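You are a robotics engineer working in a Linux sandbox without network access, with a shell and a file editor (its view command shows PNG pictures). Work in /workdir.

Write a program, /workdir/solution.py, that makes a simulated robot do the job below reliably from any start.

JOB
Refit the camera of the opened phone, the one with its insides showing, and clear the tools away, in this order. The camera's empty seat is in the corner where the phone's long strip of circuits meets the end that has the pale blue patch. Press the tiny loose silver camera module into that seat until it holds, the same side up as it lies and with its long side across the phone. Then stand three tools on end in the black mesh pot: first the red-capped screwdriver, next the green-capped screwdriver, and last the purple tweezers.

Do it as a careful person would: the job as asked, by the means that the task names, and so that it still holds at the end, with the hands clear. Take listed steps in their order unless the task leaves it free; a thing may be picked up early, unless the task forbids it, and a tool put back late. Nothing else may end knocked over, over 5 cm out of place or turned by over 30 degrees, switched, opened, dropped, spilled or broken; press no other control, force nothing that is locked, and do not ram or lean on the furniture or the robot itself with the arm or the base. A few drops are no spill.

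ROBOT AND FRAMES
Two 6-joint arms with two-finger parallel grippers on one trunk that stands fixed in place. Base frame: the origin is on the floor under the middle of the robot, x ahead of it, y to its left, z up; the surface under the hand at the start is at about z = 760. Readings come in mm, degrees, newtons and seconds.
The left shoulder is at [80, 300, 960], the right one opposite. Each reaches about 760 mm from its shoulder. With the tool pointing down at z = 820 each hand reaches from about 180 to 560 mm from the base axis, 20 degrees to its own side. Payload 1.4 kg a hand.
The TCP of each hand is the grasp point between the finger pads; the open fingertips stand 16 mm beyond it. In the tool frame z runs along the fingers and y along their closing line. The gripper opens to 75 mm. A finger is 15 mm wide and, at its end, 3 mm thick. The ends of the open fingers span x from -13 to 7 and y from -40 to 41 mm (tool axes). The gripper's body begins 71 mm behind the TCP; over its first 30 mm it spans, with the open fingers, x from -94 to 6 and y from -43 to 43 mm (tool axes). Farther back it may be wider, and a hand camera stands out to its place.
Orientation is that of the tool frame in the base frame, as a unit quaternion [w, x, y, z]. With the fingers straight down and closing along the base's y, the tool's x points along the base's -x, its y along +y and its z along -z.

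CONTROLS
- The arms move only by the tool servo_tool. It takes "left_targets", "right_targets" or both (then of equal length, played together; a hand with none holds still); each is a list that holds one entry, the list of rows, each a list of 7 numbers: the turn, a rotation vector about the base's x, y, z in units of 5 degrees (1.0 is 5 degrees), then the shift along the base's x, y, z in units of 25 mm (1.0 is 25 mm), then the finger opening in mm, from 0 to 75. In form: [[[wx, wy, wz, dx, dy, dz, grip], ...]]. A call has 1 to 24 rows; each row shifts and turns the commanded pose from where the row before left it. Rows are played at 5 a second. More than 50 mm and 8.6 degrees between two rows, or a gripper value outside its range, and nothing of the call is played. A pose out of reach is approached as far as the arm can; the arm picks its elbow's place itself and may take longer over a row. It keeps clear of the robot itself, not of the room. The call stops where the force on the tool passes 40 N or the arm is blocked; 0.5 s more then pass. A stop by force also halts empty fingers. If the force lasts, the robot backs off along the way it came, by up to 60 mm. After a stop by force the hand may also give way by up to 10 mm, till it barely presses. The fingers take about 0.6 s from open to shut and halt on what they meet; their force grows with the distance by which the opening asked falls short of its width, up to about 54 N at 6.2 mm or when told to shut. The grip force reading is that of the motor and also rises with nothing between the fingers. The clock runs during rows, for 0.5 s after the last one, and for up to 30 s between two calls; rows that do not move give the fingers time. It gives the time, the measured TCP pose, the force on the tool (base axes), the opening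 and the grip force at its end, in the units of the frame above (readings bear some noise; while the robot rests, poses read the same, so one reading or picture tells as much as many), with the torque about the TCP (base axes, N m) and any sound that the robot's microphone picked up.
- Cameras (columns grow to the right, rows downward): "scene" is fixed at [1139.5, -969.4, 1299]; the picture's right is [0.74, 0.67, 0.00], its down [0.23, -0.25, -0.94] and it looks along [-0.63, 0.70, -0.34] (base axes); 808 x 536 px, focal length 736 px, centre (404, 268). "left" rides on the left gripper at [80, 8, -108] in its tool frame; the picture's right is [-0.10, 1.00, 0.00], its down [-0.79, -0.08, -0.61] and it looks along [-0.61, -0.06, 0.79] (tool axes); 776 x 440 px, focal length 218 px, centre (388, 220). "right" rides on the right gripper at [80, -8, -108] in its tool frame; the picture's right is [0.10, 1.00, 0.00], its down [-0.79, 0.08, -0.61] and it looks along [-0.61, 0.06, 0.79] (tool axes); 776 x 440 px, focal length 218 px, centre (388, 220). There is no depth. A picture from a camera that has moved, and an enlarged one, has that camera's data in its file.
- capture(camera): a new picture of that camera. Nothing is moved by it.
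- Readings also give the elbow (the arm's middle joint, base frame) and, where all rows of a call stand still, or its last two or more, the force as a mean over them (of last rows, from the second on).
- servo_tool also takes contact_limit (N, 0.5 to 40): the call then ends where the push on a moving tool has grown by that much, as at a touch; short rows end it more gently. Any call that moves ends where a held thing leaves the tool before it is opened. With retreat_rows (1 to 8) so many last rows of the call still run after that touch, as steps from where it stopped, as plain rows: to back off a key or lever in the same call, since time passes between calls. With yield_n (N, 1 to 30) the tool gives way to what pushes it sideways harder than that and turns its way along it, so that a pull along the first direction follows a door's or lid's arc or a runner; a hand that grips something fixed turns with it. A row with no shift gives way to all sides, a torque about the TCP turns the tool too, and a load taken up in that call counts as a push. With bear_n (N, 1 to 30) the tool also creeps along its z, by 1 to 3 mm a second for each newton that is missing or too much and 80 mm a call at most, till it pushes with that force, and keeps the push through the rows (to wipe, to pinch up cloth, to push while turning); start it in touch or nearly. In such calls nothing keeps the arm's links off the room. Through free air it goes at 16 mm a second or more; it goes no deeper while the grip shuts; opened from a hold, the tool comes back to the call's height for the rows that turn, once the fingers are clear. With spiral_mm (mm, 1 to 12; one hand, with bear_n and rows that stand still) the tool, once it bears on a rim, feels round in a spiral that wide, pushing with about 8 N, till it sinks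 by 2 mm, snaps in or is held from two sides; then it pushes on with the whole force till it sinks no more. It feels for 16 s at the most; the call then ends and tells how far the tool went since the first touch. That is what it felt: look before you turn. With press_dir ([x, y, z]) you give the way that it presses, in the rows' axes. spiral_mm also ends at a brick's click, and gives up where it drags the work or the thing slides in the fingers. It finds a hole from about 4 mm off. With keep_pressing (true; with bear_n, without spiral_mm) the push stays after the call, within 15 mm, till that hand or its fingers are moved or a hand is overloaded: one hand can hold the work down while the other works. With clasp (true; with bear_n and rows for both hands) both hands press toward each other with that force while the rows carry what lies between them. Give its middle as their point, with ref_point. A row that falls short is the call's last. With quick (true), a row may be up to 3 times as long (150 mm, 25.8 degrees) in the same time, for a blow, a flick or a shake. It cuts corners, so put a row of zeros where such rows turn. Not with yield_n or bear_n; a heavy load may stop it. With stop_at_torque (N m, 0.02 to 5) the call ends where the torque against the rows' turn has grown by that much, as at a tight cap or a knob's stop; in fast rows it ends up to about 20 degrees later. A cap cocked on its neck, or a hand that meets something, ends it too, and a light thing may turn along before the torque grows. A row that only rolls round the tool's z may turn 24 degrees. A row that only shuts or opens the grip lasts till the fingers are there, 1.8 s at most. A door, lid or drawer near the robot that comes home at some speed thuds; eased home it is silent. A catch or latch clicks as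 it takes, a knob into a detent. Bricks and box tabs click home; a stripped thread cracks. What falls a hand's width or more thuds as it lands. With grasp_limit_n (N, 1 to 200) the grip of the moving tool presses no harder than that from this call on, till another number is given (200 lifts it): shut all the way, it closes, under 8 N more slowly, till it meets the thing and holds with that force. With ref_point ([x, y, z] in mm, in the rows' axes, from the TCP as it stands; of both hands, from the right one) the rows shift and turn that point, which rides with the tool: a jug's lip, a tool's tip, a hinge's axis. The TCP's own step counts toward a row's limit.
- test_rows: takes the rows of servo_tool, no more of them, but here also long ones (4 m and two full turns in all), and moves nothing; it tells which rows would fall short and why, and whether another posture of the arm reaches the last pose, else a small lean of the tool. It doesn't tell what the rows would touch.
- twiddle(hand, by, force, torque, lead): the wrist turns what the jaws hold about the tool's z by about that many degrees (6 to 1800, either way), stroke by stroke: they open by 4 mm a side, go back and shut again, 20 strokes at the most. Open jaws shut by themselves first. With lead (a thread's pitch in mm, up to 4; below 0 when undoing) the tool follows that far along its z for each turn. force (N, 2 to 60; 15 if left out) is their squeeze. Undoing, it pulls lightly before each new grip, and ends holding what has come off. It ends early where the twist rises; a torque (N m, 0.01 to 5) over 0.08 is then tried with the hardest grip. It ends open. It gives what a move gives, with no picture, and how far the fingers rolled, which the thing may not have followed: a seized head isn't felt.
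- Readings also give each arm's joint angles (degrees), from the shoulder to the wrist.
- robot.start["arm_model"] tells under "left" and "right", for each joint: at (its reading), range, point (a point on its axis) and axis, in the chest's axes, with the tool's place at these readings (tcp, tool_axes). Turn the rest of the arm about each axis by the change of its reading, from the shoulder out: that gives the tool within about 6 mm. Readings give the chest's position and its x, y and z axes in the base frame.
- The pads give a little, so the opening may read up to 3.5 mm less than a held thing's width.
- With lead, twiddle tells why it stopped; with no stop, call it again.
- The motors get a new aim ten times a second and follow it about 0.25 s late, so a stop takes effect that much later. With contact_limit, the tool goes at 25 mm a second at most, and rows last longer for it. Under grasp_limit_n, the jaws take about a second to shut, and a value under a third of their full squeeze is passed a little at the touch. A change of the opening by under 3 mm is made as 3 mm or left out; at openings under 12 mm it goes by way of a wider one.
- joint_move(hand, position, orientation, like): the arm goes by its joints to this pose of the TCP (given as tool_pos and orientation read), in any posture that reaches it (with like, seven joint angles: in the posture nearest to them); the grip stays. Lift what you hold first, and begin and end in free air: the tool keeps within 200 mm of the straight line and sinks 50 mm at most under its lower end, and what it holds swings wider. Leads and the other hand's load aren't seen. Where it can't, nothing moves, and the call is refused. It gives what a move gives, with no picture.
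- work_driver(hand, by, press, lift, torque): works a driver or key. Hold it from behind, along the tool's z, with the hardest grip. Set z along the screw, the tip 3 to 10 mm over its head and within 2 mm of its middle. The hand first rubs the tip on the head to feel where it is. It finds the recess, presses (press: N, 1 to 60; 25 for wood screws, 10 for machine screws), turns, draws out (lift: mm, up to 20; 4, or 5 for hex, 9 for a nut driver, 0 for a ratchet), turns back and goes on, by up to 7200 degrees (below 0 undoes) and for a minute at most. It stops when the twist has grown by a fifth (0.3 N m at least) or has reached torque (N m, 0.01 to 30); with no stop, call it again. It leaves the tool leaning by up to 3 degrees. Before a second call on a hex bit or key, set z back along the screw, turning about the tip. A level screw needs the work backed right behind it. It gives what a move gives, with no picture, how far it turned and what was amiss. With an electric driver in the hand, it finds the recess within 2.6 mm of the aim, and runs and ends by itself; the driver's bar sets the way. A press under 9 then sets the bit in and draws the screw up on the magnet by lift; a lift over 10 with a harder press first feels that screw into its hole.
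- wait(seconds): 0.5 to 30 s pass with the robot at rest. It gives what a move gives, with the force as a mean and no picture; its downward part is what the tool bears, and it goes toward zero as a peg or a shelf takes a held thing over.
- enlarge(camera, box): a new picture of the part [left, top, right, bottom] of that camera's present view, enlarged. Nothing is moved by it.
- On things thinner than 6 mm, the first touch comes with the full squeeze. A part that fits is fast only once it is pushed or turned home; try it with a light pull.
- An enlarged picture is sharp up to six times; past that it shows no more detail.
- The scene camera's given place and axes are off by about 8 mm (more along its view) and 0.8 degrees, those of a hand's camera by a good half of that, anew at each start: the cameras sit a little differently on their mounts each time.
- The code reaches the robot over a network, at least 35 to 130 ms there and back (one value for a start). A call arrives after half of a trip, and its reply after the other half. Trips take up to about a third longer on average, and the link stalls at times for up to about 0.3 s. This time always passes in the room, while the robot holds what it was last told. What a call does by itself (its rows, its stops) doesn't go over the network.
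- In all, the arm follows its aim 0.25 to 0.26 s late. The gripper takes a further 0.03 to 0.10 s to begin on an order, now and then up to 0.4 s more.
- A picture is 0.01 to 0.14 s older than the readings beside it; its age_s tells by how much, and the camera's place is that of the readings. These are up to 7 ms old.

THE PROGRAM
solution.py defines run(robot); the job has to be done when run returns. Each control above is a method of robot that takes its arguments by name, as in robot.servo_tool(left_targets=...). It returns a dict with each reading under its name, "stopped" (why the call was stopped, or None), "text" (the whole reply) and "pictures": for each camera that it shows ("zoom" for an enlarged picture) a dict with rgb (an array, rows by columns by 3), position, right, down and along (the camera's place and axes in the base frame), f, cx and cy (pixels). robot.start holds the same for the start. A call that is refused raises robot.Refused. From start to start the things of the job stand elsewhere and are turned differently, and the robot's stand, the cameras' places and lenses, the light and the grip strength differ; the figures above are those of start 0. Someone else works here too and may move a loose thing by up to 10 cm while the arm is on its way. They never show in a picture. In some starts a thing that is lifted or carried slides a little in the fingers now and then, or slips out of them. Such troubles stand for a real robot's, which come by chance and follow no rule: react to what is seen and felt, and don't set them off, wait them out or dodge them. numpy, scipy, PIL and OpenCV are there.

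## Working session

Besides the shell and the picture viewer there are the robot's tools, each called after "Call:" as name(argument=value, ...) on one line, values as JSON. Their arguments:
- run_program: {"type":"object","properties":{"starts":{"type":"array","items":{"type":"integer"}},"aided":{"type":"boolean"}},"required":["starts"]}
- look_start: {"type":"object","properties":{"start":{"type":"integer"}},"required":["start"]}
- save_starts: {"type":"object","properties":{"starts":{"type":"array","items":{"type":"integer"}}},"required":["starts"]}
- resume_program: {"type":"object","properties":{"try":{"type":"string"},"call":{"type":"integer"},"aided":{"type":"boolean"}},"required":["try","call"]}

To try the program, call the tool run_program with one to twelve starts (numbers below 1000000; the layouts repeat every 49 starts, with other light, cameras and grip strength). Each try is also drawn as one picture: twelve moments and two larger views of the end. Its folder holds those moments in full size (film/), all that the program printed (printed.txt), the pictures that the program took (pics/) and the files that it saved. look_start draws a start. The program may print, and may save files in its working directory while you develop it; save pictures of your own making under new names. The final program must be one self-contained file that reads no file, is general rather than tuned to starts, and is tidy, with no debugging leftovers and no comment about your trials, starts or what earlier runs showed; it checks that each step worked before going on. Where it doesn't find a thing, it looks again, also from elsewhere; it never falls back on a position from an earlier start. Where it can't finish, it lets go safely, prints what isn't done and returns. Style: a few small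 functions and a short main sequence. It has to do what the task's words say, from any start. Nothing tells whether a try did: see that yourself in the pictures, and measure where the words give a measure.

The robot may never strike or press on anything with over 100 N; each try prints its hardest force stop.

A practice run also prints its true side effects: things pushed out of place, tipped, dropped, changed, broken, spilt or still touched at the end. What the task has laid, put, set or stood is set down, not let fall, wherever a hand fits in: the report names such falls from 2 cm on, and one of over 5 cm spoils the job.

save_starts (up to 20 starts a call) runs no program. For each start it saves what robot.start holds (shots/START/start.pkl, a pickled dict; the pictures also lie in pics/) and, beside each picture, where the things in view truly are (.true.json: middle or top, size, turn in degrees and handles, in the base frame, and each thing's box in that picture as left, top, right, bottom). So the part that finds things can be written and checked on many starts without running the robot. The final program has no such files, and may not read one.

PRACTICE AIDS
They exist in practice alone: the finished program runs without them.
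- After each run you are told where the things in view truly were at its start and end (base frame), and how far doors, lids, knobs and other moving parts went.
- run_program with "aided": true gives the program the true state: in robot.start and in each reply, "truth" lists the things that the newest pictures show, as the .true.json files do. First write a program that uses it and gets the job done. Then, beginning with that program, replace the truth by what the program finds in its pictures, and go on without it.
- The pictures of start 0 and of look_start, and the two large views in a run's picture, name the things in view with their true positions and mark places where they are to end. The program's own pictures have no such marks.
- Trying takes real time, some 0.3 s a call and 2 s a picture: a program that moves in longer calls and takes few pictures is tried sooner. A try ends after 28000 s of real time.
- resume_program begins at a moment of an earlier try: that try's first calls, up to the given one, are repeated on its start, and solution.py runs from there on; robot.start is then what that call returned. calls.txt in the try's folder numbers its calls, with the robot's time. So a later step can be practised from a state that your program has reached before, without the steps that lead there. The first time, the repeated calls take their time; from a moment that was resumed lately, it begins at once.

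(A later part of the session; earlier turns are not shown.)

```bash
cd /workdir
mkdir -p src; cat > src/a_geometry.py <<'E'
"""Refit the phone's camera module, then stand three tools in the mesh pot (right arm only).

Poses are 4 x 4 matrices in the base frame (mm); angles are in degrees.
"""
import cv2
import numpy as np
from scipy.optimize import least_squares
from scipy.spatial.transform import Rotation

TABLE = 760.0
UP = np.array([0.0, 0.0, 1.0])

# The arm: base of the first joint, link lengths, wrist centre to TCP, joint ranges.
ARM_BASE = np.array([60.0, -300.0, 960.0])
SHOULDER, UPPER_ARM, FOREARM, WRIST, ELBOW_ZERO = 20.0, 264.0, 252.3, 74.0, 13.75
WRIST_TO_TCP = np.array([44.0, 0.0, 166.4])
JOINT_RANGE = np.array([[-148, -88, 20, -88, 2, -118], [173, 118, 175, 88, 178, 118]])


class Failed(Exception):
    """A step did not work."""


# ---------------------------------------------------------------- geometry

def turn(axes, angles):
    return Rotation.from_euler(axes, angles, degrees=True).as_matrix()


def pose(position, rotation=np.eye(3)):
    matrix = np.eye(4)
    matrix[:3, :3], matrix[:3, 3] = rotation, position
    return matrix


def apply(matrix, points):
    return np.asarray(points, float) @ matrix[:3, :3].T + matrix[:3, 3]


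def shifted(matrix, by):
    return pose(by) @ matrix


def pointing(yaw=0.0, pitch=0.0, lean=0.0):
    """Fingers down, then pitched forward (away from the camera), leant sideways and turned by yaw."""
    return turn("ZXY", [yaw, lean, 180 - pitch])


def joints_of(tool):
    """Joint angles for a pose of the TCP; nan where the arm is too short."""
    x, _, z = tool[:3, :3].T
    wrist = apply(tool, -WRIST_TO_TCP) - ARM_BASE
    swing = np.arctan2(wrist[1], wrist[0])
    out, side = np.array([np.cos(swing), np.sin(swing), 0]), np.array([-np.sin(swing), np.cos(swing), 0])
    pitch = np.arctan2(z @ out, -z[2])
    reach = wrist @ out - SHOULDER - WRIST * np.sin(pitch)
    height = wrist[2] + WRIST * np.cos(pitch)
    cos_bend = (reach ** 2 + height ** 2 - UPPER_ARM ** 2 - FOREARM ** 2) / (2 * UPPER_ARM * FOREARM)
    bend = np.arccos(cos_bend) if abs(cos_bend) <= 1 else np.nan
    lift = np.pi / 2 - np.arctan2(height, reach) - np.arctan2(FOREARM * np.sin(bend), UPPER_ARM + FOREARM * np.cos(bend))
    elbow = bend + np.radians(ELBOW_ZERO)
    back = -out * np.cos(pitch) - UP * np.sin(pitch)
    roll = np.arctan2(np.cross(back, x) @ z, back @ x)
    return np.degrees([swing, lift, elbow, np.pi - lift - elbow - pitch, np.arccos(z @ side), roll])


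def pose_of(joints):
    swing, lift, elbow, flex, side, roll = joints
    pitch = 180 - lift - elbow - flex
    wrist = (turn("y", lift) @ UP * UPPER_ARM + turn("y", lift + elbow - ELBOW_ZERO) @ UP * FOREARM
             - turn("y", -pitch) @ UP * WRIST + [SHOULDER, 0, 0])
    rotation = turn("ZY", [swing, 180 - pitch]) @ turn("XZ", [side - 90, roll])
    return pose(ARM_BASE + turn("z", swing) @ wrist + rotation @ WRIST_TO_TCP, rotation)


def reachable(tool, margin=2.0):
    joints = joints_of(tool)
    return bool(np.all(joints > JOINT_RANGE[0] + margin) and np.all(joints < JOINT_RANGE[1] - margin))

E
cat > t_cal.py <<'E'
import pickle,sys,time
exec(open('src/a_geometry.py').read())
np.set_printoptions(precision=2,suppress=True,linewidth=200)
CAMERA_MOUNT = pose([79.8, -7.7, -107.8], turn("ZYX", [84.4, 0.0, -37.7]))
def read(r): q=r['right_orientation']; return pose(r['right_tool_pos'],Rotation.from_quat([*q[1:],q[0]]).as_matrix())
def true_pose(T,e):
    q=joints_of(T); pitch=np.radians(180-q[1:4].sum())
    sag=np.array([0,0,0,e[5]*np.sin(pitch),e[6]*np.cos(pitch)*np.cos(np.radians(q[4])),0])
    return pose_of(q+np.r_[0,e[:5]]+sag)
def cam(T,e): return true_pose(T,e)@CAMERA_MOUNT@pose(e[7:10],turn('xyz',e[10:13]))
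def feats(l,e):
    p=l['pic']; C=cam(read(l['r']),e); K=np.array([[p['f'],0,p['cx']-.5],[0,p['f'],p['cy']-.5],[0,0,1]])
    H=K@C[:3,:3].T@np.array([[1,0,220-C[0,3]],[0,1,-700-C[1,3]],[0,0,764-C[2,3]]])
    sz=(600,850)
    m=np.full((440,776),255,np.uint8); cv2.fillConvexPoly(m,np.array([[310,160],[470,160],[570,300],[500,440],[260,440],[180,300]]),0)
    im=cv2.warpPerspective(cv2.cvtColor(p['rgb'],cv2.COLOR_RGB2GRAY),H,sz,flags=cv2.WARP_INVERSE_MAP|cv2.INTER_CUBIC)
    m=cv2.warpPerspective(m,H,sz,flags=cv2.WARP_INVERSE_MAP|cv2.INTER_NEAREST)
    yy,xx=np.mgrid[:sz[1],:sz[0]]; m[(H[2,0]*xx+H[2,1]*yy+H[2,2])<20]=0
    k,d=cv2.SIFT_create(contrastThreshold=.02,enable_precise_upscale=True).detectAndCompute(im,cv2.erode(m,np.ones((9,9))))
    P=np.array([a.pt for a in k]); r=np.c_[P,np.ones(len(P))]@(np.linalg.inv(K)@H).T
    return P,d,r/np.linalg.norm(r,axis=1)[:,None]
def matches(F):
    M=[]
    for i in range(len(F)):
        for j in range(i):
            m=np.array([(a.queryIdx,a.trainIdx) for a,b in cv2.BFMatcher().knnMatch(F[i][1],F[j][1],k=2) if a.distance<.75*b.distance]).reshape(-1,2)
            if len(m)<15: continue
            H,inl=cv2.findHomography(F[i][0][m[:,0]],F[j][0][m[:,1]],cv2.RANSAC,3)
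            if H is None or inl.sum()<15: continue
            M+=[(i,j,*F[i][2][a],*F[j][2][b]) for a,b in m[inl[:,0]>0]]
    return np.array(M)
PRI=np.array([1.5,1.5,2,2,3,.3,.3,4,4,4,.5,.5,.5]); E0=np.zeros(13); E0[5:7]=[.7,-.7]
def tri(e,Ts,M):
    C=np.array([cam(T,e) for T in Ts]); i,j=M[:,0].astype(int),M[:,1].astype(int)
    a=np.einsum('nij,nj->ni',C[i,:3,:3],M[:,2:5]); b=np.einsum('nij,nj->ni',C[j,:3,:3],M[:,5:8]); d=C[j,:3,3]-C[i,:3,3]
    n=np.cross(a,b); nn=np.linalg.norm(n,axis=1); s=(np.cross(d,b)*n).sum(1)/nn**2
    err=(n*d).sum(1)/np.hypot(np.linalg.norm(np.cross(a,d),axis=1),np.linalg.norm(np.cross(b,d),axis=1))
    return err*218,C[i,:3,3]+a*s[:,None],nn
def fit(Ts,M):
    e=E0
    for fs in [5,.3]:
        e=least_squares(lambda e: np.r_[tri(e,Ts,M)[0],(e-E0)/PRI],e,loss='soft_l1',f_scale=fs).x
    return e
if __name__=='__main__':
  for run in ['007_start0','007_start3','007_start11']:
    D=pickle.load(open(f'runs/{run}/log.pkl','rb')); L=[l for l in D['log'] if l['cam']=='right' and not l['tag']][1:37]
    Ts=[read(l['r']) for l in L]
    assert np.abs(pose_of(joints_of(Ts[3]))-Ts[3]).max()<1e-6
    t=time.time(); F=[feats(l,E0) for l in L]; M=matches(F); t1=time.time(); e=fit(Ts,M); err,X,nn=tri(e,Ts,M)
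    print(run,len(M),e,np.median(abs(err)),'z',np.percentile(X[nn>.3,2],[10,25,50,75]),t1-t,time.time()-t1)
    tests=[pose(p,pointing(*a)) for p,a in [([500,-170,780],[0,0]),([400,-150,780],[80,0]),([400,-150,780],[-80,0]),([580,-170,780],[0,30]),([600,-170,880],[0,80])]]
    for k in range(4):
        sub=np.arange(9)+9*k; Ms=M[np.isin(M[:,0],sub)&np.isin(M[:,1],sub)]; e2=fit(Ts,Ms); err,X,nn=tri(e2,Ts,Ms)
        print('  ',len(Ms),e2,'z',np.percentile(X[nn>.3,2],[25]),np.array([np.linalg.norm((cam(T,e)-cam(T,e2))[:3,3]) for T in tests]))
E
python3 t_cal.py
```

```text
007_start0 14991 [ 1.82  0.29 -0.58 -0.9  -1.64  0.78  1.12  1.29 -0.95 -4.04  0.19  0.18  0.03] 0.2959081645167456 z [735.96 743.77 747.46 749.89] 18.66442036628723 2.4550745487213135
   701 [  6.41  -2.45  -2.27  -0.87  -0.68   6.66   5.15 -15.35 -12.94  24.95   0.85   2.8    0.67] z [699.82] [60.55 57.69 49.96 51.13 39.89]
   1251 [ 1.3   1.28 -1.41 -0.99 -1.38  0.34  1.29  2.02  0.31 -5.6   0.26  0.01 -0.07] z [740.86] [2.04 3.65 2.35 2.52 4.05]
   896 [ 3.2  -0.94  0.59 -0.64 -1.58  0.52  0.81  0.97  1.17 -5.79  0.13  0.36  0.05] z [744.] [1.1  1.93 2.88 2.32 5.19]
   688 [ 0.98  0.96 -0.64 -0.86 -1.92  0.34  1.22  2.66  2.89 -4.95  0.53 -0.08 -0.25] z [749.18] [6.89 6.59 6.38 7.23 7.59]
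007_start3 15390 [ 0.87 -0.12  3.17 -2.26  2.96  0.71  0.92 -2.62  2.94 -4.96 -0.57  0.05  0.18] 0.3141918386722814 z [733.71 735.97 756.78 759.13] 12.8543062210083 2.3015003204345703
   647 [-0.42 -0.69  3.63 -2.34  3.02  1.44  0.47 -2.91  3.62 -0.82 -0.45  0.06  0.19] z [744.55] [ 8.73  7.91  8.06 12.11 13.88]
   1274 [ 0.05  1.88  1.73 -2.4   3.5   0.34  1.37 -3.89  4.86 -4.78 -0.55  0.04  0.17] z [731.24] [1.55 4.63 6.25 2.41 6.45]
   803 [ 2.69  0.2   3.06 -2.09  3.14  0.92  1.02 -2.56  2.23 -4.07 -0.53  0.06  0.19] z [728.82] [13.59 11.67 13.99 14.92 15.66]
   869 [ 1.6   0.46  1.76 -2.29  2.83  1.39  1.32 -2.66  0.24 -4.15 -0.16 -0.42 -0.03] z [723.41] [11.12  9.62  8.71 10.53  8.75]
007_start11 10029 [ 1.06  0.35 -1.84 -0.   -1.01  0.44  0.86  2.3  -0.48 -1.92 -0.33  0.04 -0.04] 0.304569888314972 z [746.46 749.51 753.23 756.41] 19.711945056915283 1.5241405963897705
   554 [ 0.16 -0.21 -1.72 -0.1  -1.16  0.51 -0.52  2.75 -1.18  0.47 -0.15 -0.1  -0.32] z [759.] [ 6.28  5.76  6.85  9.3  12.04]
   845 [ 0.5   2.28 -3.4  -0.09 -0.55 -0.1   0.99  1.17  2.01 -4.2  -0.2   0.05 -0.02] z [748.21] [1.82 4.73 5.85 4.14 8.24]
   481 [ 1.71 -1.85 -0.11  0.32 -1.04  0.71  1.2   0.72 -0.52 -1.79 -0.37  0.36  0.06] z [755.48] [5.07 8.48 5.5  5.75 6.75]
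   335 [ 1.03 -0.07 -1.38 -0.02 -1.12  0.24  0.26  2.9   0.83 -2.72 -0.02 -0.05 -0.15] z [753.46] [3.65 3.33 3.47 3.44 2.6 ]
```

```bash
cd /workdir; cat > t_cal2.py <<'E'
import pickle,sys,time
exec(open('src/a_geometry.py').read())
np.set_printoptions(precision=2,suppress=True,linewidth=220)
CAMERA_MOUNT = pose([79.8, -7.7, -107.8], turn("ZYX", [84.4, 0.0, -37.7]))
def read(r): q=r['right_orientation']; return pose(r['right_tool_pos'],Rotation.from_quat([*q[1:],q[0]]).as_matrix())
def grav(q):
    _,lift,elbow,flex,side,roll=np.radians(q); pitch=np.pi-lift-elbow-flex
    h=np.sin(pitch)*(.074*1.4+.056*np.sin(side)); f=np.sin(lift+elbow-.24)*.252; u=np.sin(lift)*.264
    return 9.81*np.array([0,u*3.55+f*2.35+h,f*2.35+h,h,.056*np.cos(pitch)*np.cos(side),0])
G=dict(off=(5,3),sag=(4,1),mount=(3,4),mrot=(3,.5),dir=(6,.2),f=(1,2),k=(1,2),pp=(2,2),gs=(2,.3))
def unpack(x,use):
    P={k:np.zeros(n) for k,(n,s) in G.items()}; i=0
    for k in use: n=G[k][0]; P[k]=x[i:i+n]*G[k][1]; i+=n
    return P
def cams(Q,dQ,P):
    out=[]
    for q,d in zip(Q,dQ):
        g=grav(q); qq=q+np.r_[0,P['off']]+g*np.r_[0,P['sag'],0]+d*P['dir']+np.tanh(g/.03)*np.r_[0,0,0,P['gs'],0]
        out.append(pose_of(qq)@CAMERA_MOUNT@pose(P['mount'],turn('xyz',P['mrot'])))
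    return np.array(out)
def tri(C,P,ci,pi,uv):
    r=(uv-[387.5,219.5]-P['pp'])/(218.2*(1+P['f'][0]/100)); r=r*(1+P['k'][0]/100*(r*r).sum(1)[:,None])
    d=np.einsum('nij,nj->ni',C[ci,:3,:3],np.c_[r,np.ones(len(r))]); d/=np.linalg.norm(d,axis=1)[:,None]
    A=np.eye(3)-d[:,:,None]*d[:,None,:]; b=np.einsum('nij,nj->ni',A,C[ci,:3,3]); s=np.flatnonzero(np.r_[1,np.diff(pi)])
    X=np.linalg.solve(np.add.reduceat(A,s),np.add.reduceat(b,s)[...,None])[...,0]
    v=np.einsum('nji,nj->ni',C[ci,:3,:3],X[pi]-C[ci,:3,3])
    return (v[:,:2]/v[:,2:]-r)*218,X
for run in ['007_start0','007_start3','007_start11']:
    B=pickle.load(open(f'runs/{run}/ba.pkl','rb')); L=B['L']; Q=np.array([joints_of(read(l['r'])) for l in L]); dQ=np.sign(np.diff(Q,axis=0,prepend=Q[:1]))
    ci,pi,uv=B['ci'],B['pi'],B['uv']; ph=np.array(B['T']['opened phone']['centre'])
    print(run)
    for use in [['off','sag','mount','mrot'],['off','sag','mount','mrot','dir','gs'],['off','sag','mount','mrot','dir','gs','f','k','pp']]:
        x=np.zeros(sum(G[k][0] for k in use))
        def res(x): P=unpack(x,use); return np.r_[tri(cams(Q,dQ,P),P,ci,pi,uv)[0].ravel(),x*.3]
        for fs in [3,.2]: x=least_squares(res,x,loss='soft_l1',f_scale=fs,max_nfev=15).x
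        P=unpack(x,use); r,X=tri(cams(Q,dQ,P),P,ci,pi,uv)
        near=np.linalg.norm(X[:,:2]-ph[:2],axis=1)<60
        print(' ',np.median(abs(r)).round(3),'phone z',np.percentile(X[near,2],[25,50,75]),*[f'{k}{P[k]}' for k in use])
E
time python3 t_cal2.py
```

```text
007_start0
  0.406 phone z [749.51 750.97 752.26] off[ 0.42  1.02 -0.63 -0.89 -1.65] sag[0.06 0.04 0.36 2.12] mount[ 1.46  0.94 -3.95] mrot[0.28 0.14 0.  ]
  0.185 phone z [751.94 753.22 754.09] off[ 0.84  0.34 -0.64 -0.83 -1.6 ] sag[0.04 0.04 0.31 0.79] mount[ 1.35  0.38 -3.46] mrot[0.21 0.17 0.02] dir[-0.15 -0.03 -0.02 -0.02 -0.04 -0.03] gs[0.09 0.08]
  0.183 phone z [752.09 753.36 754.27] off[ 0.77  0.3  -0.59 -0.83 -1.6 ] sag[0.04 0.05 0.32 0.88] mount[ 1.46  0.5  -4.05] mrot[0.18 0.17 0.02] dir[-0.16 -0.03 -0.02 -0.02 -0.04 -0.04] gs[0.09 0.07] f[0.27] k[-0.03] pp[0.09 0.2 ]
007_start3
  0.474 phone z [758.81 759.61 760.58] off[-0.31  0.58  3.29 -2.28  2.98] sag[ 0.06 -0.01  0.52  2.02] mount[-2.64  3.45 -4.04] mrot[-0.53  0.02  0.17]
  0.229 phone z [762.09 762.76 763.39] off[-0.08 -0.04  3.2  -2.26  3.04] sag[0.04 0.01 0.37 1.05] mount[-2.88  3.6  -3.65] mrot[-0.59  0.07  0.24] dir[-0.16 -0.04 -0.01 -0.   -0.06 -0.04] gs[0.12 0.01]
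  0.225 phone z [761.85 762.43 763.12] off[-0.21 -0.07  3.22 -2.26  3.04] sag[0.05 0.03 0.4  1.22] mount[-2.74  3.3  -4.31] mrot[-0.58  0.07  0.23] dir[-0.17 -0.04 -0.01 -0.   -0.06 -0.04] gs[0.12 0.01] f[0.43] k[-0.08] pp[ 0.14 -0.15]
007_start11
  0.464 phone z [756.26 757.5  758.56] off[-0.4   0.98 -1.41 -0.02 -0.99] sag[ 0.07 -0.02  0.37  1.93] mount[ 2.25 -0.11 -0.53] mrot[-0.19  0.01 -0.1 ]
  0.217 phone z [758.14 759.21 760.  ] off[ 0.19  0.39 -1.47 -0.01 -0.94] sag[ 0.03 -0.03  0.29  0.7 ] mount[ 2.27 -0.09 -0.48] mrot[-0.21  0.02 -0.1 ] dir[-0.16 -0.02 -0.01 -0.01 -0.05 -0.03] gs[0.08 0.04]
  0.214 phone z [757.92 758.96 759.74] off[ 0.16  0.37 -1.47 -0.01 -0.95] sag[ 0.04 -0.03  0.31  0.81] mount[ 2.4  -0.24 -0.64] mrot[-0.18  0.02 -0.09] dir[-0.17 -0.02 -0.01 -0.01 -0.05 -0.03] gs[0.08 0.03] f[0.12] k[-0.07] pp[ 0.13 -0.12]
real	0m23.132s
user	0m35.562s
sys	0m0.241s
```

```bash
cd /workdir
cat > src/b_arm.py <<'E'
# ---------------------------------------------------------------- the arm and its camera

CAMERA_MOUNT = pose([79.8, -7.7, -107.8], turn("ZYX", [84.4, 0.0, -37.7]))
JOINT_PLAY = np.array([0.16, 0.03, 0.01, 0.01, 0.05, 0.035])
# Spread of the errors that calibrate() finds: five joint zeros, camera shift, camera turn, wrist sag.
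ERROR_SPREAD = np.array([1.0, 1.0, 2.0, 2.0, 2.5, 3.5, 3.5, 3.5, 0.4, 0.4, 0.4, 0.1])


def hand_parts(opening):
    """Corners of the hand's convex parts in the tool frame: fingers, finger roots, body, motor, camera."""
    def prism(outline, side):
        return [(x, side * (opening / 2 + y), z) for x, z, thick in outline for y in (0, thick)]

    def box(xs, ys, zs):
        return [(x, y, z) for x in xs for y in ys for z in zs]

    blade = [(5, 16, 3), (-3, 16, 3), (-13, 4, 6), (-52, -40, 18), (-52, -66, 26), (8, -66, 26), (7, 0, 8)]
    root = [(-52, -40, 18), (-92, -52, 26), (-92, -66, 26), (-52, -66, 26)]
    return [np.array(part, float) for part in (
        prism(blade, 1), prism(blade, -1), prism(root, 1), prism(root, -1), box((-94, 6), (-45, 45), (-90, -66)),
        box((-90, -12), (-32, 32), (-200, -90)), box((62, 102), (-24, 8), (-134, -94)))]


class View:
    """A picture of the hand's camera, with the joint angles at which it was taken."""

    def __init__(self, arm, picture):
        self.arm, self.rgb, self.joints, self.opening = arm, picture["rgb"], arm.joints + arm.play, arm.opening
        self.lens = np.array([[picture["f"], 0, picture["cx"] - 0.5], [0, picture["f"], picture["cy"] - 0.5], [0, 0, 1]])

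    def camera(self):
        return self.arm.tool_at(self.joints) @ self.arm.mount()

    def pixels(self, points):
        seen = apply(np.linalg.inv(self.camera()), points) @ self.lens.T
        return seen[..., :2] / np.maximum(seen[..., 2:], 1e-3)

    def clear_of_hand(self, margin):
        mask = np.full(self.rgb.shape[:2], 255, np.uint8)
        for part in hand_parts(self.opening)[:-1]:
            part[:, 2] = np.maximum(part[:, 2], -140)
            corners = self.pixels(apply(self.arm.tool_at(self.joints), part))
            cv2.fillConvexPoly(mask, cv2.convexHull(corners.clip(-1e4, 1e4).astype(np.int32)), 0)
        return cv2.erode(mask, np.ones((3, 3)), iterations=max(1, round(margin * self.lens[0, 0] / 130)))

    def sample(self, grid, margin=2.0):
        """The colours seen at a grid of points; nan where the hand hides them or they are out of view."""
        where = self.pixels(grid).astype(np.float32)
        colours = cv2.remap(self.rgb, where, None, cv2.INTER_LINEAR).astype(np.float32)
        colours[cv2.remap(self.clear_of_hand(margin), where, None, cv2.INTER_NEAREST) == 0] = np.nan
        return colours


class Arm:
    """The right arm, moved and read in true poses rather than in the motors' readings."""

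    def __init__(self, robot):
        self.robot, self.errors, self.rise = robot, np.zeros(len(ERROR_SPREAD)), 0.0
        self.joints, self.play, self.grip, self.sounds = None, np.zeros(6), 75.0, ""
        self.note(robot.start)

    def note(self, reply):
        w, x, y, z = reply["right_orientation"]
        self.reading = pose(reply["right_tool_pos"], Rotation.from_quat([x, y, z, w]).as_matrix())
        joints = joints_of(self.reading)
        if self.joints is not None:
            self.play = np.clip(self.play - (joints - self.joints), -JOINT_PLAY, JOINT_PLAY)
        self.joints, self.opening, self.reply = joints, reply["right_gripper_width"], reply

    def joint_errors(self, joints):
        """What the joints' zeros and the arm's weight add to the angles that the motors read."""
        _, lift, elbow, flex, side, _ = np.radians(joints)
        pitch = np.pi - lift - elbow - flex
        hand = np.sin(pitch) * (1.0 + 0.55 * np.sin(side))
        forearm = hand + 5.8 * np.sin(lift + elbow - np.radians(ELBOW_ZERO))
        sag = np.array([0, 0.04 * (forearm + 9.2 * np.sin(lift)), 0.02 * forearm,
                        0.33 * hand + 0.1 * np.tanh(30 * hand), 0.6 * np.cos(pitch) * np.cos(side), 0])
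        return np.r_[0, self.errors[:5]] + sag * (1 + self.errors[11])

    def tool_at(self, joints):
        return shifted(pose_of(joints + self.joint_errors(joints)), self.rise * UP)

    def tool(self):
        return self.tool_at(self.joints + self.play)

    def mount(self):
        return CAMERA_MOUNT @ pose(self.errors[5:8], turn("xyz", self.errors[8:11]))

    def reading_for(self, tool):
        joints = joints_of(shifted(tool, -self.rise * UP))
        return pose_of(joints - self.joint_errors(joints)) if np.isfinite(joints).all() else tool

    def reaches(self, tool, margin=3.0):
        return reachable(self.reading_for(tool), margin)

    def play_rows(self, steps, **options):
        """Play steps of (turn in degrees, shift in mm); returns why the robot stopped, or None."""
        rows = [[*(step[:3] / 5), *(step[3:] / 25), self.grip] for step in np.array(steps, float)]
        for first in range(0, len(rows), 24):
            self.note(self.robot.servo_tool(right_targets=[np.array(rows[first:first + 24]).tolist()], **options))
            if self.reply["stopped"]:
                break
        return self.reply["stopped"]

    def follow(self, readings, **options):
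        steps = [np.r_[Rotation.from_matrix(b[:3, :3] @ a[:3, :3].T).as_rotvec(degrees=True), b[:3, 3] - a[:3, 3]]
                 for a, b in zip([self.reading] + readings, readings)]
        return self.play_rows(steps, **options)

    def move(self, tool, step=25.0, **options):
        """Go to a pose: the TCP on a straight line, the wrist turning by the way its joints allow."""
        goal = self.reading_for(tool)
        if not reachable(goal, 0.5):
            raise Failed("a pose is out of reach")
        first, last = self.joints, joints_of(goal)
        count = int(max(np.linalg.norm(goal[:3, 3] - self.reading[:3, 3]) / step, np.abs(last - first).sum() / 7)) + 1
        shares = np.arange(1, count + 1) / count
        by_joints = [pose_of(first + share * (last - first)) for share in shares]
        straight = [pose(self.reading[:3, 3] + share * (goal[:3, 3] - self.reading[:3, 3]), on_way[:3, :3])
                    for share, on_way in zip(shares, by_joints)]
        return self.follow(straight if all(reachable(on_way, 0.5) for on_way in straight) else by_joints, **options)

    def set_grip(self, opening, **options):
        self.grip = float(opening)
        self.play_rows(np.zeros((3, 6)), **options)

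    def look(self, at=None, zoom=1.0):
        """A picture from the hand's camera, enlarged about the point `at` if that is given."""
        if at is None:
            self.whole = View(self, self.robot.capture(camera="right")["pictures"]["right"])
            return self.whole
        whole = View(self, self.robot.start["pictures"]["right"])
        size = np.array(whole.rgb.shape[1::-1])
        corner = np.clip(whole.pixels(at) - size / zoom / 2, 0, size - size / zoom - 0.01)
        reply = self.robot.enlarge(camera="right", box=[*corner.tolist(), *(corner + size / zoom).tolist()])
        return View(self, reply["pictures"]["zoom"])


def level_grid(centre, half, step, yaw=0.0):
    """Points of a level rectangle about centre; rows run along its x, columns along its y."""
    xs, ys = (step * np.arange(-round(h / step), round(h / step) + 1) for h in np.broadcast_to(half, 2))
    return apply(pose(centre, turn("z", yaw)), np.stack(np.meshgrid(xs, ys, [0.0], indexing="ij"), -1)[:, :, 0])


def bench_grid(height, step=1.0):
    return level_grid([480, -250, TABLE + height], [280, 300], step)


E
cat > src/c_calibrate.py <<'E'
# ---------------------------------------------------------------- calibration

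# x, y, z, yaw, pitch, lean: views of the whole bench from well above the pot, with every joint turned both ways.
SURVEY = [(340, -330, 900, 0, -10, -15), (330, -170, 900, 0, 0, 15), (390, -120, 900, 80, 0, 0),
          (470, -150, 930, 20, 15, -20), (570, -150, 950, 15, 30, 0), (540, -230, 930, -60, 10, 20),
          (420, -230, 900, -80, 0, 0), (420, -260, 900, 0, 35, 0), (570, -330, 950, -10, 25, 15),
          (480, -390, 910, -60, 10, 0), (490, -300, 900, 70, 10, -10), (450, -250, 890, 0, 0, 0)]


def features(view):
    """SIFT features of the view seen from above: places on the bench, descriptors and rays in the camera."""
    grid = bench_grid(4.0)
    image = view.sample(grid, margin=12).mean(2)
    usable = cv2.erode(np.isfinite(image).astype(np.uint8), np.ones((9, 9)))
    sift = cv2.SIFT_create(1200, contrastThreshold=0.02, enable_precise_upscale=True)
    keys, descriptors = sift.detectAndCompute(np.nan_to_num(image).astype(np.uint8), usable)
    places = grid[0, 0] + np.array([(key.pt[1], key.pt[0], 0) for key in keys]).reshape(-1, 3)
    return places[:, :2], descriptors, apply(np.linalg.inv(view.camera()), places)


def matched_rays(views):
    """Pairs of views that show the same spot, and the two rays to it."""
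    found, pairs, rays = [features(view) for view in views], [], []
    for i, j in zip(*np.triu_indices(len(views), 1)):
        if min(len(found[i][0]), len(found[j][0])) < 15:
            continue
        nearest = cv2.BFMatcher().knnMatch(found[i][1], found[j][1], k=2)
        good = np.array([(a.queryIdx, a.trainIdx) for a, b in nearest if a.distance < 0.75 * b.distance])
        if len(good) < 12:
            continue
        good = good[cv2.findHomography(found[i][0][good[:, 0]], found[j][0][good[:, 1]], cv2.RANSAC, 2.5)[1][:, 0] > 0]
        if len(good) >= 12:
            pairs += [(i, j)] * len(good)
            rays += [(found[i][2][a], found[j][2][b]) for a, b in good]
    if len(pairs) < 200:
        raise Failed("the camera shows too little of the bench")
    return np.array(pairs), np.array(rays) / np.linalg.norm(rays, axis=2, keepdims=True)


def cross_rays(views, pairs, rays):
    """Where the paired rays come closest, and by how many pixels they miss each other."""
    cameras = np.array([view.camera() for view in views])[pairs]
    a, b = np.einsum("nkij,nkj->kni", cameras[..., :3, :3], rays)
    base, normal = cameras[:, 1, :3, 3] - cameras[:, 0, :3, 3], np.cross(a, b)
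    along = (np.cross(base, b) * normal).sum(1) / (normal ** 2).sum(1)
    miss = (normal * base).sum(1) / np.linalg.norm(np.c_[np.cross(a, base), np.cross(b, base)], axis=1)
    return cameras[:, 0, :3, 3] + a * along[:, None], miss * views[0].lens[0, 0]


def calibrate(arm, views):
    """Find the errors of the joints and the camera's mount that make all views agree; returns the spots seen."""
    pairs, rays = matched_rays(views)

    def residuals(errors):
        arm.errors = errors
        return np.r_[cross_rays(views, pairs, rays)[1], errors / ERROR_SPREAD]

    for tolerance in (4.0, 0.3):
        arm.errors = least_squares(residuals, arm.errors.copy(), loss="cauchy", f_scale=tolerance).x
    spots, miss = cross_rays(views, pairs, rays)
    return spots[np.abs(miss) < 0.5]


def survey(arm):
    arm.set_grip(0)
    views = []
    for x, y, z, *angles in SURVEY:
        arm.move(pose([x, y, z], pointing(*angles)))
        views.append(arm.look())
    return views


E
cat > src/dev.py <<'E'
# ---- dev helpers
import pickle,sys,time
np.set_printoptions(precision=2,suppress=True,linewidth=200)
def dump_views(name,views,**k):
    pickle.dump(dict(views=[dict(rgb=v.rgb,joints=v.joints,opening=v.opening,lens=v.lens) for v in views],errors=views[0].arm.errors,rise=views[0].arm.rise,**k),open(name,'wb'))
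def load_views(name):
    D=pickle.load(open(name,'rb')); arm=Arm.__new__(Arm); arm.errors=D['errors']; arm.rise=D['rise']; V=[]
    for d in D['views']:
        v=View.__new__(View); v.__dict__.update(d); v.arm=arm; V.append(v)
    return arm,V,D
E
cat > build.sh <<'E'
#!/bin/bash
# dev build: library parts + dev helpers + stdin
cd /workdir; cat src/[a-y]_*.py src/dev.py > lib.py; cat lib.py - > solution.py
E
chmod +x build.sh; ./build.sh <<'E'
def run(robot):
    arm=Arm(robot); V=survey(arm)
    extra=[]
    for g in [75,20]:
        arm.set_grip(g); extra.append(arm.look(apply(arm.tool(),[0,0,16]),4))
    dump_views('survey.pkl',V+extra)
E
python3 - <<'E'
from lib import *
for x,y,z,*a in SURVEY:
    T=pose([x,y,z],pointing(*a)); print(joints_of(T),reachable(T,4),min(apply(T,p)[:,2].min() for p in hand_parts(0)))
print(pointing(0,30))
E
```

```text
[  1.7   23.74  98.03  69.01 104.46   4.39] True 883.5003292051757
[ 15.48  13.57 109.16  53.17  75.56  15.99] True 883.7687296440673
[ 33.48  31.17  82.96  65.86  90.   -46.52] True 884.0
[ 27.78  34.96  71.64  60.27 111.25   2.65] True 913.2351138969686
[16.52 42.56 55.34 52.11 90.76  1.31] True 933.643593539449
[ 3.69 31.58 77.91 48.24 90.37 65.39] True 913.3513947598171
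[ 4.15 23.22 94.8  61.98 90.   84.15] True 884.0
[  7.58   2.18 125.28  17.77  94.34   6.22] True 884.0256851096209
[-8.18 41.   58.02 54.83 77.23  8.14] True 933.1756358272593
[-13.49  36.93  70.46  65.68  97.24  46.07] True 893.3748350634701
[  3.34  28.01  87.65  51.23  84.74 -66.93] True 883.1064641423977
[ 6.57 39.21 72.32 68.47 90.    6.57] True 874.0
[[-0.87  0.    0.5 ]
 [ 0.    1.    0.  ]
 [-0.5   0.   -0.87]]
```

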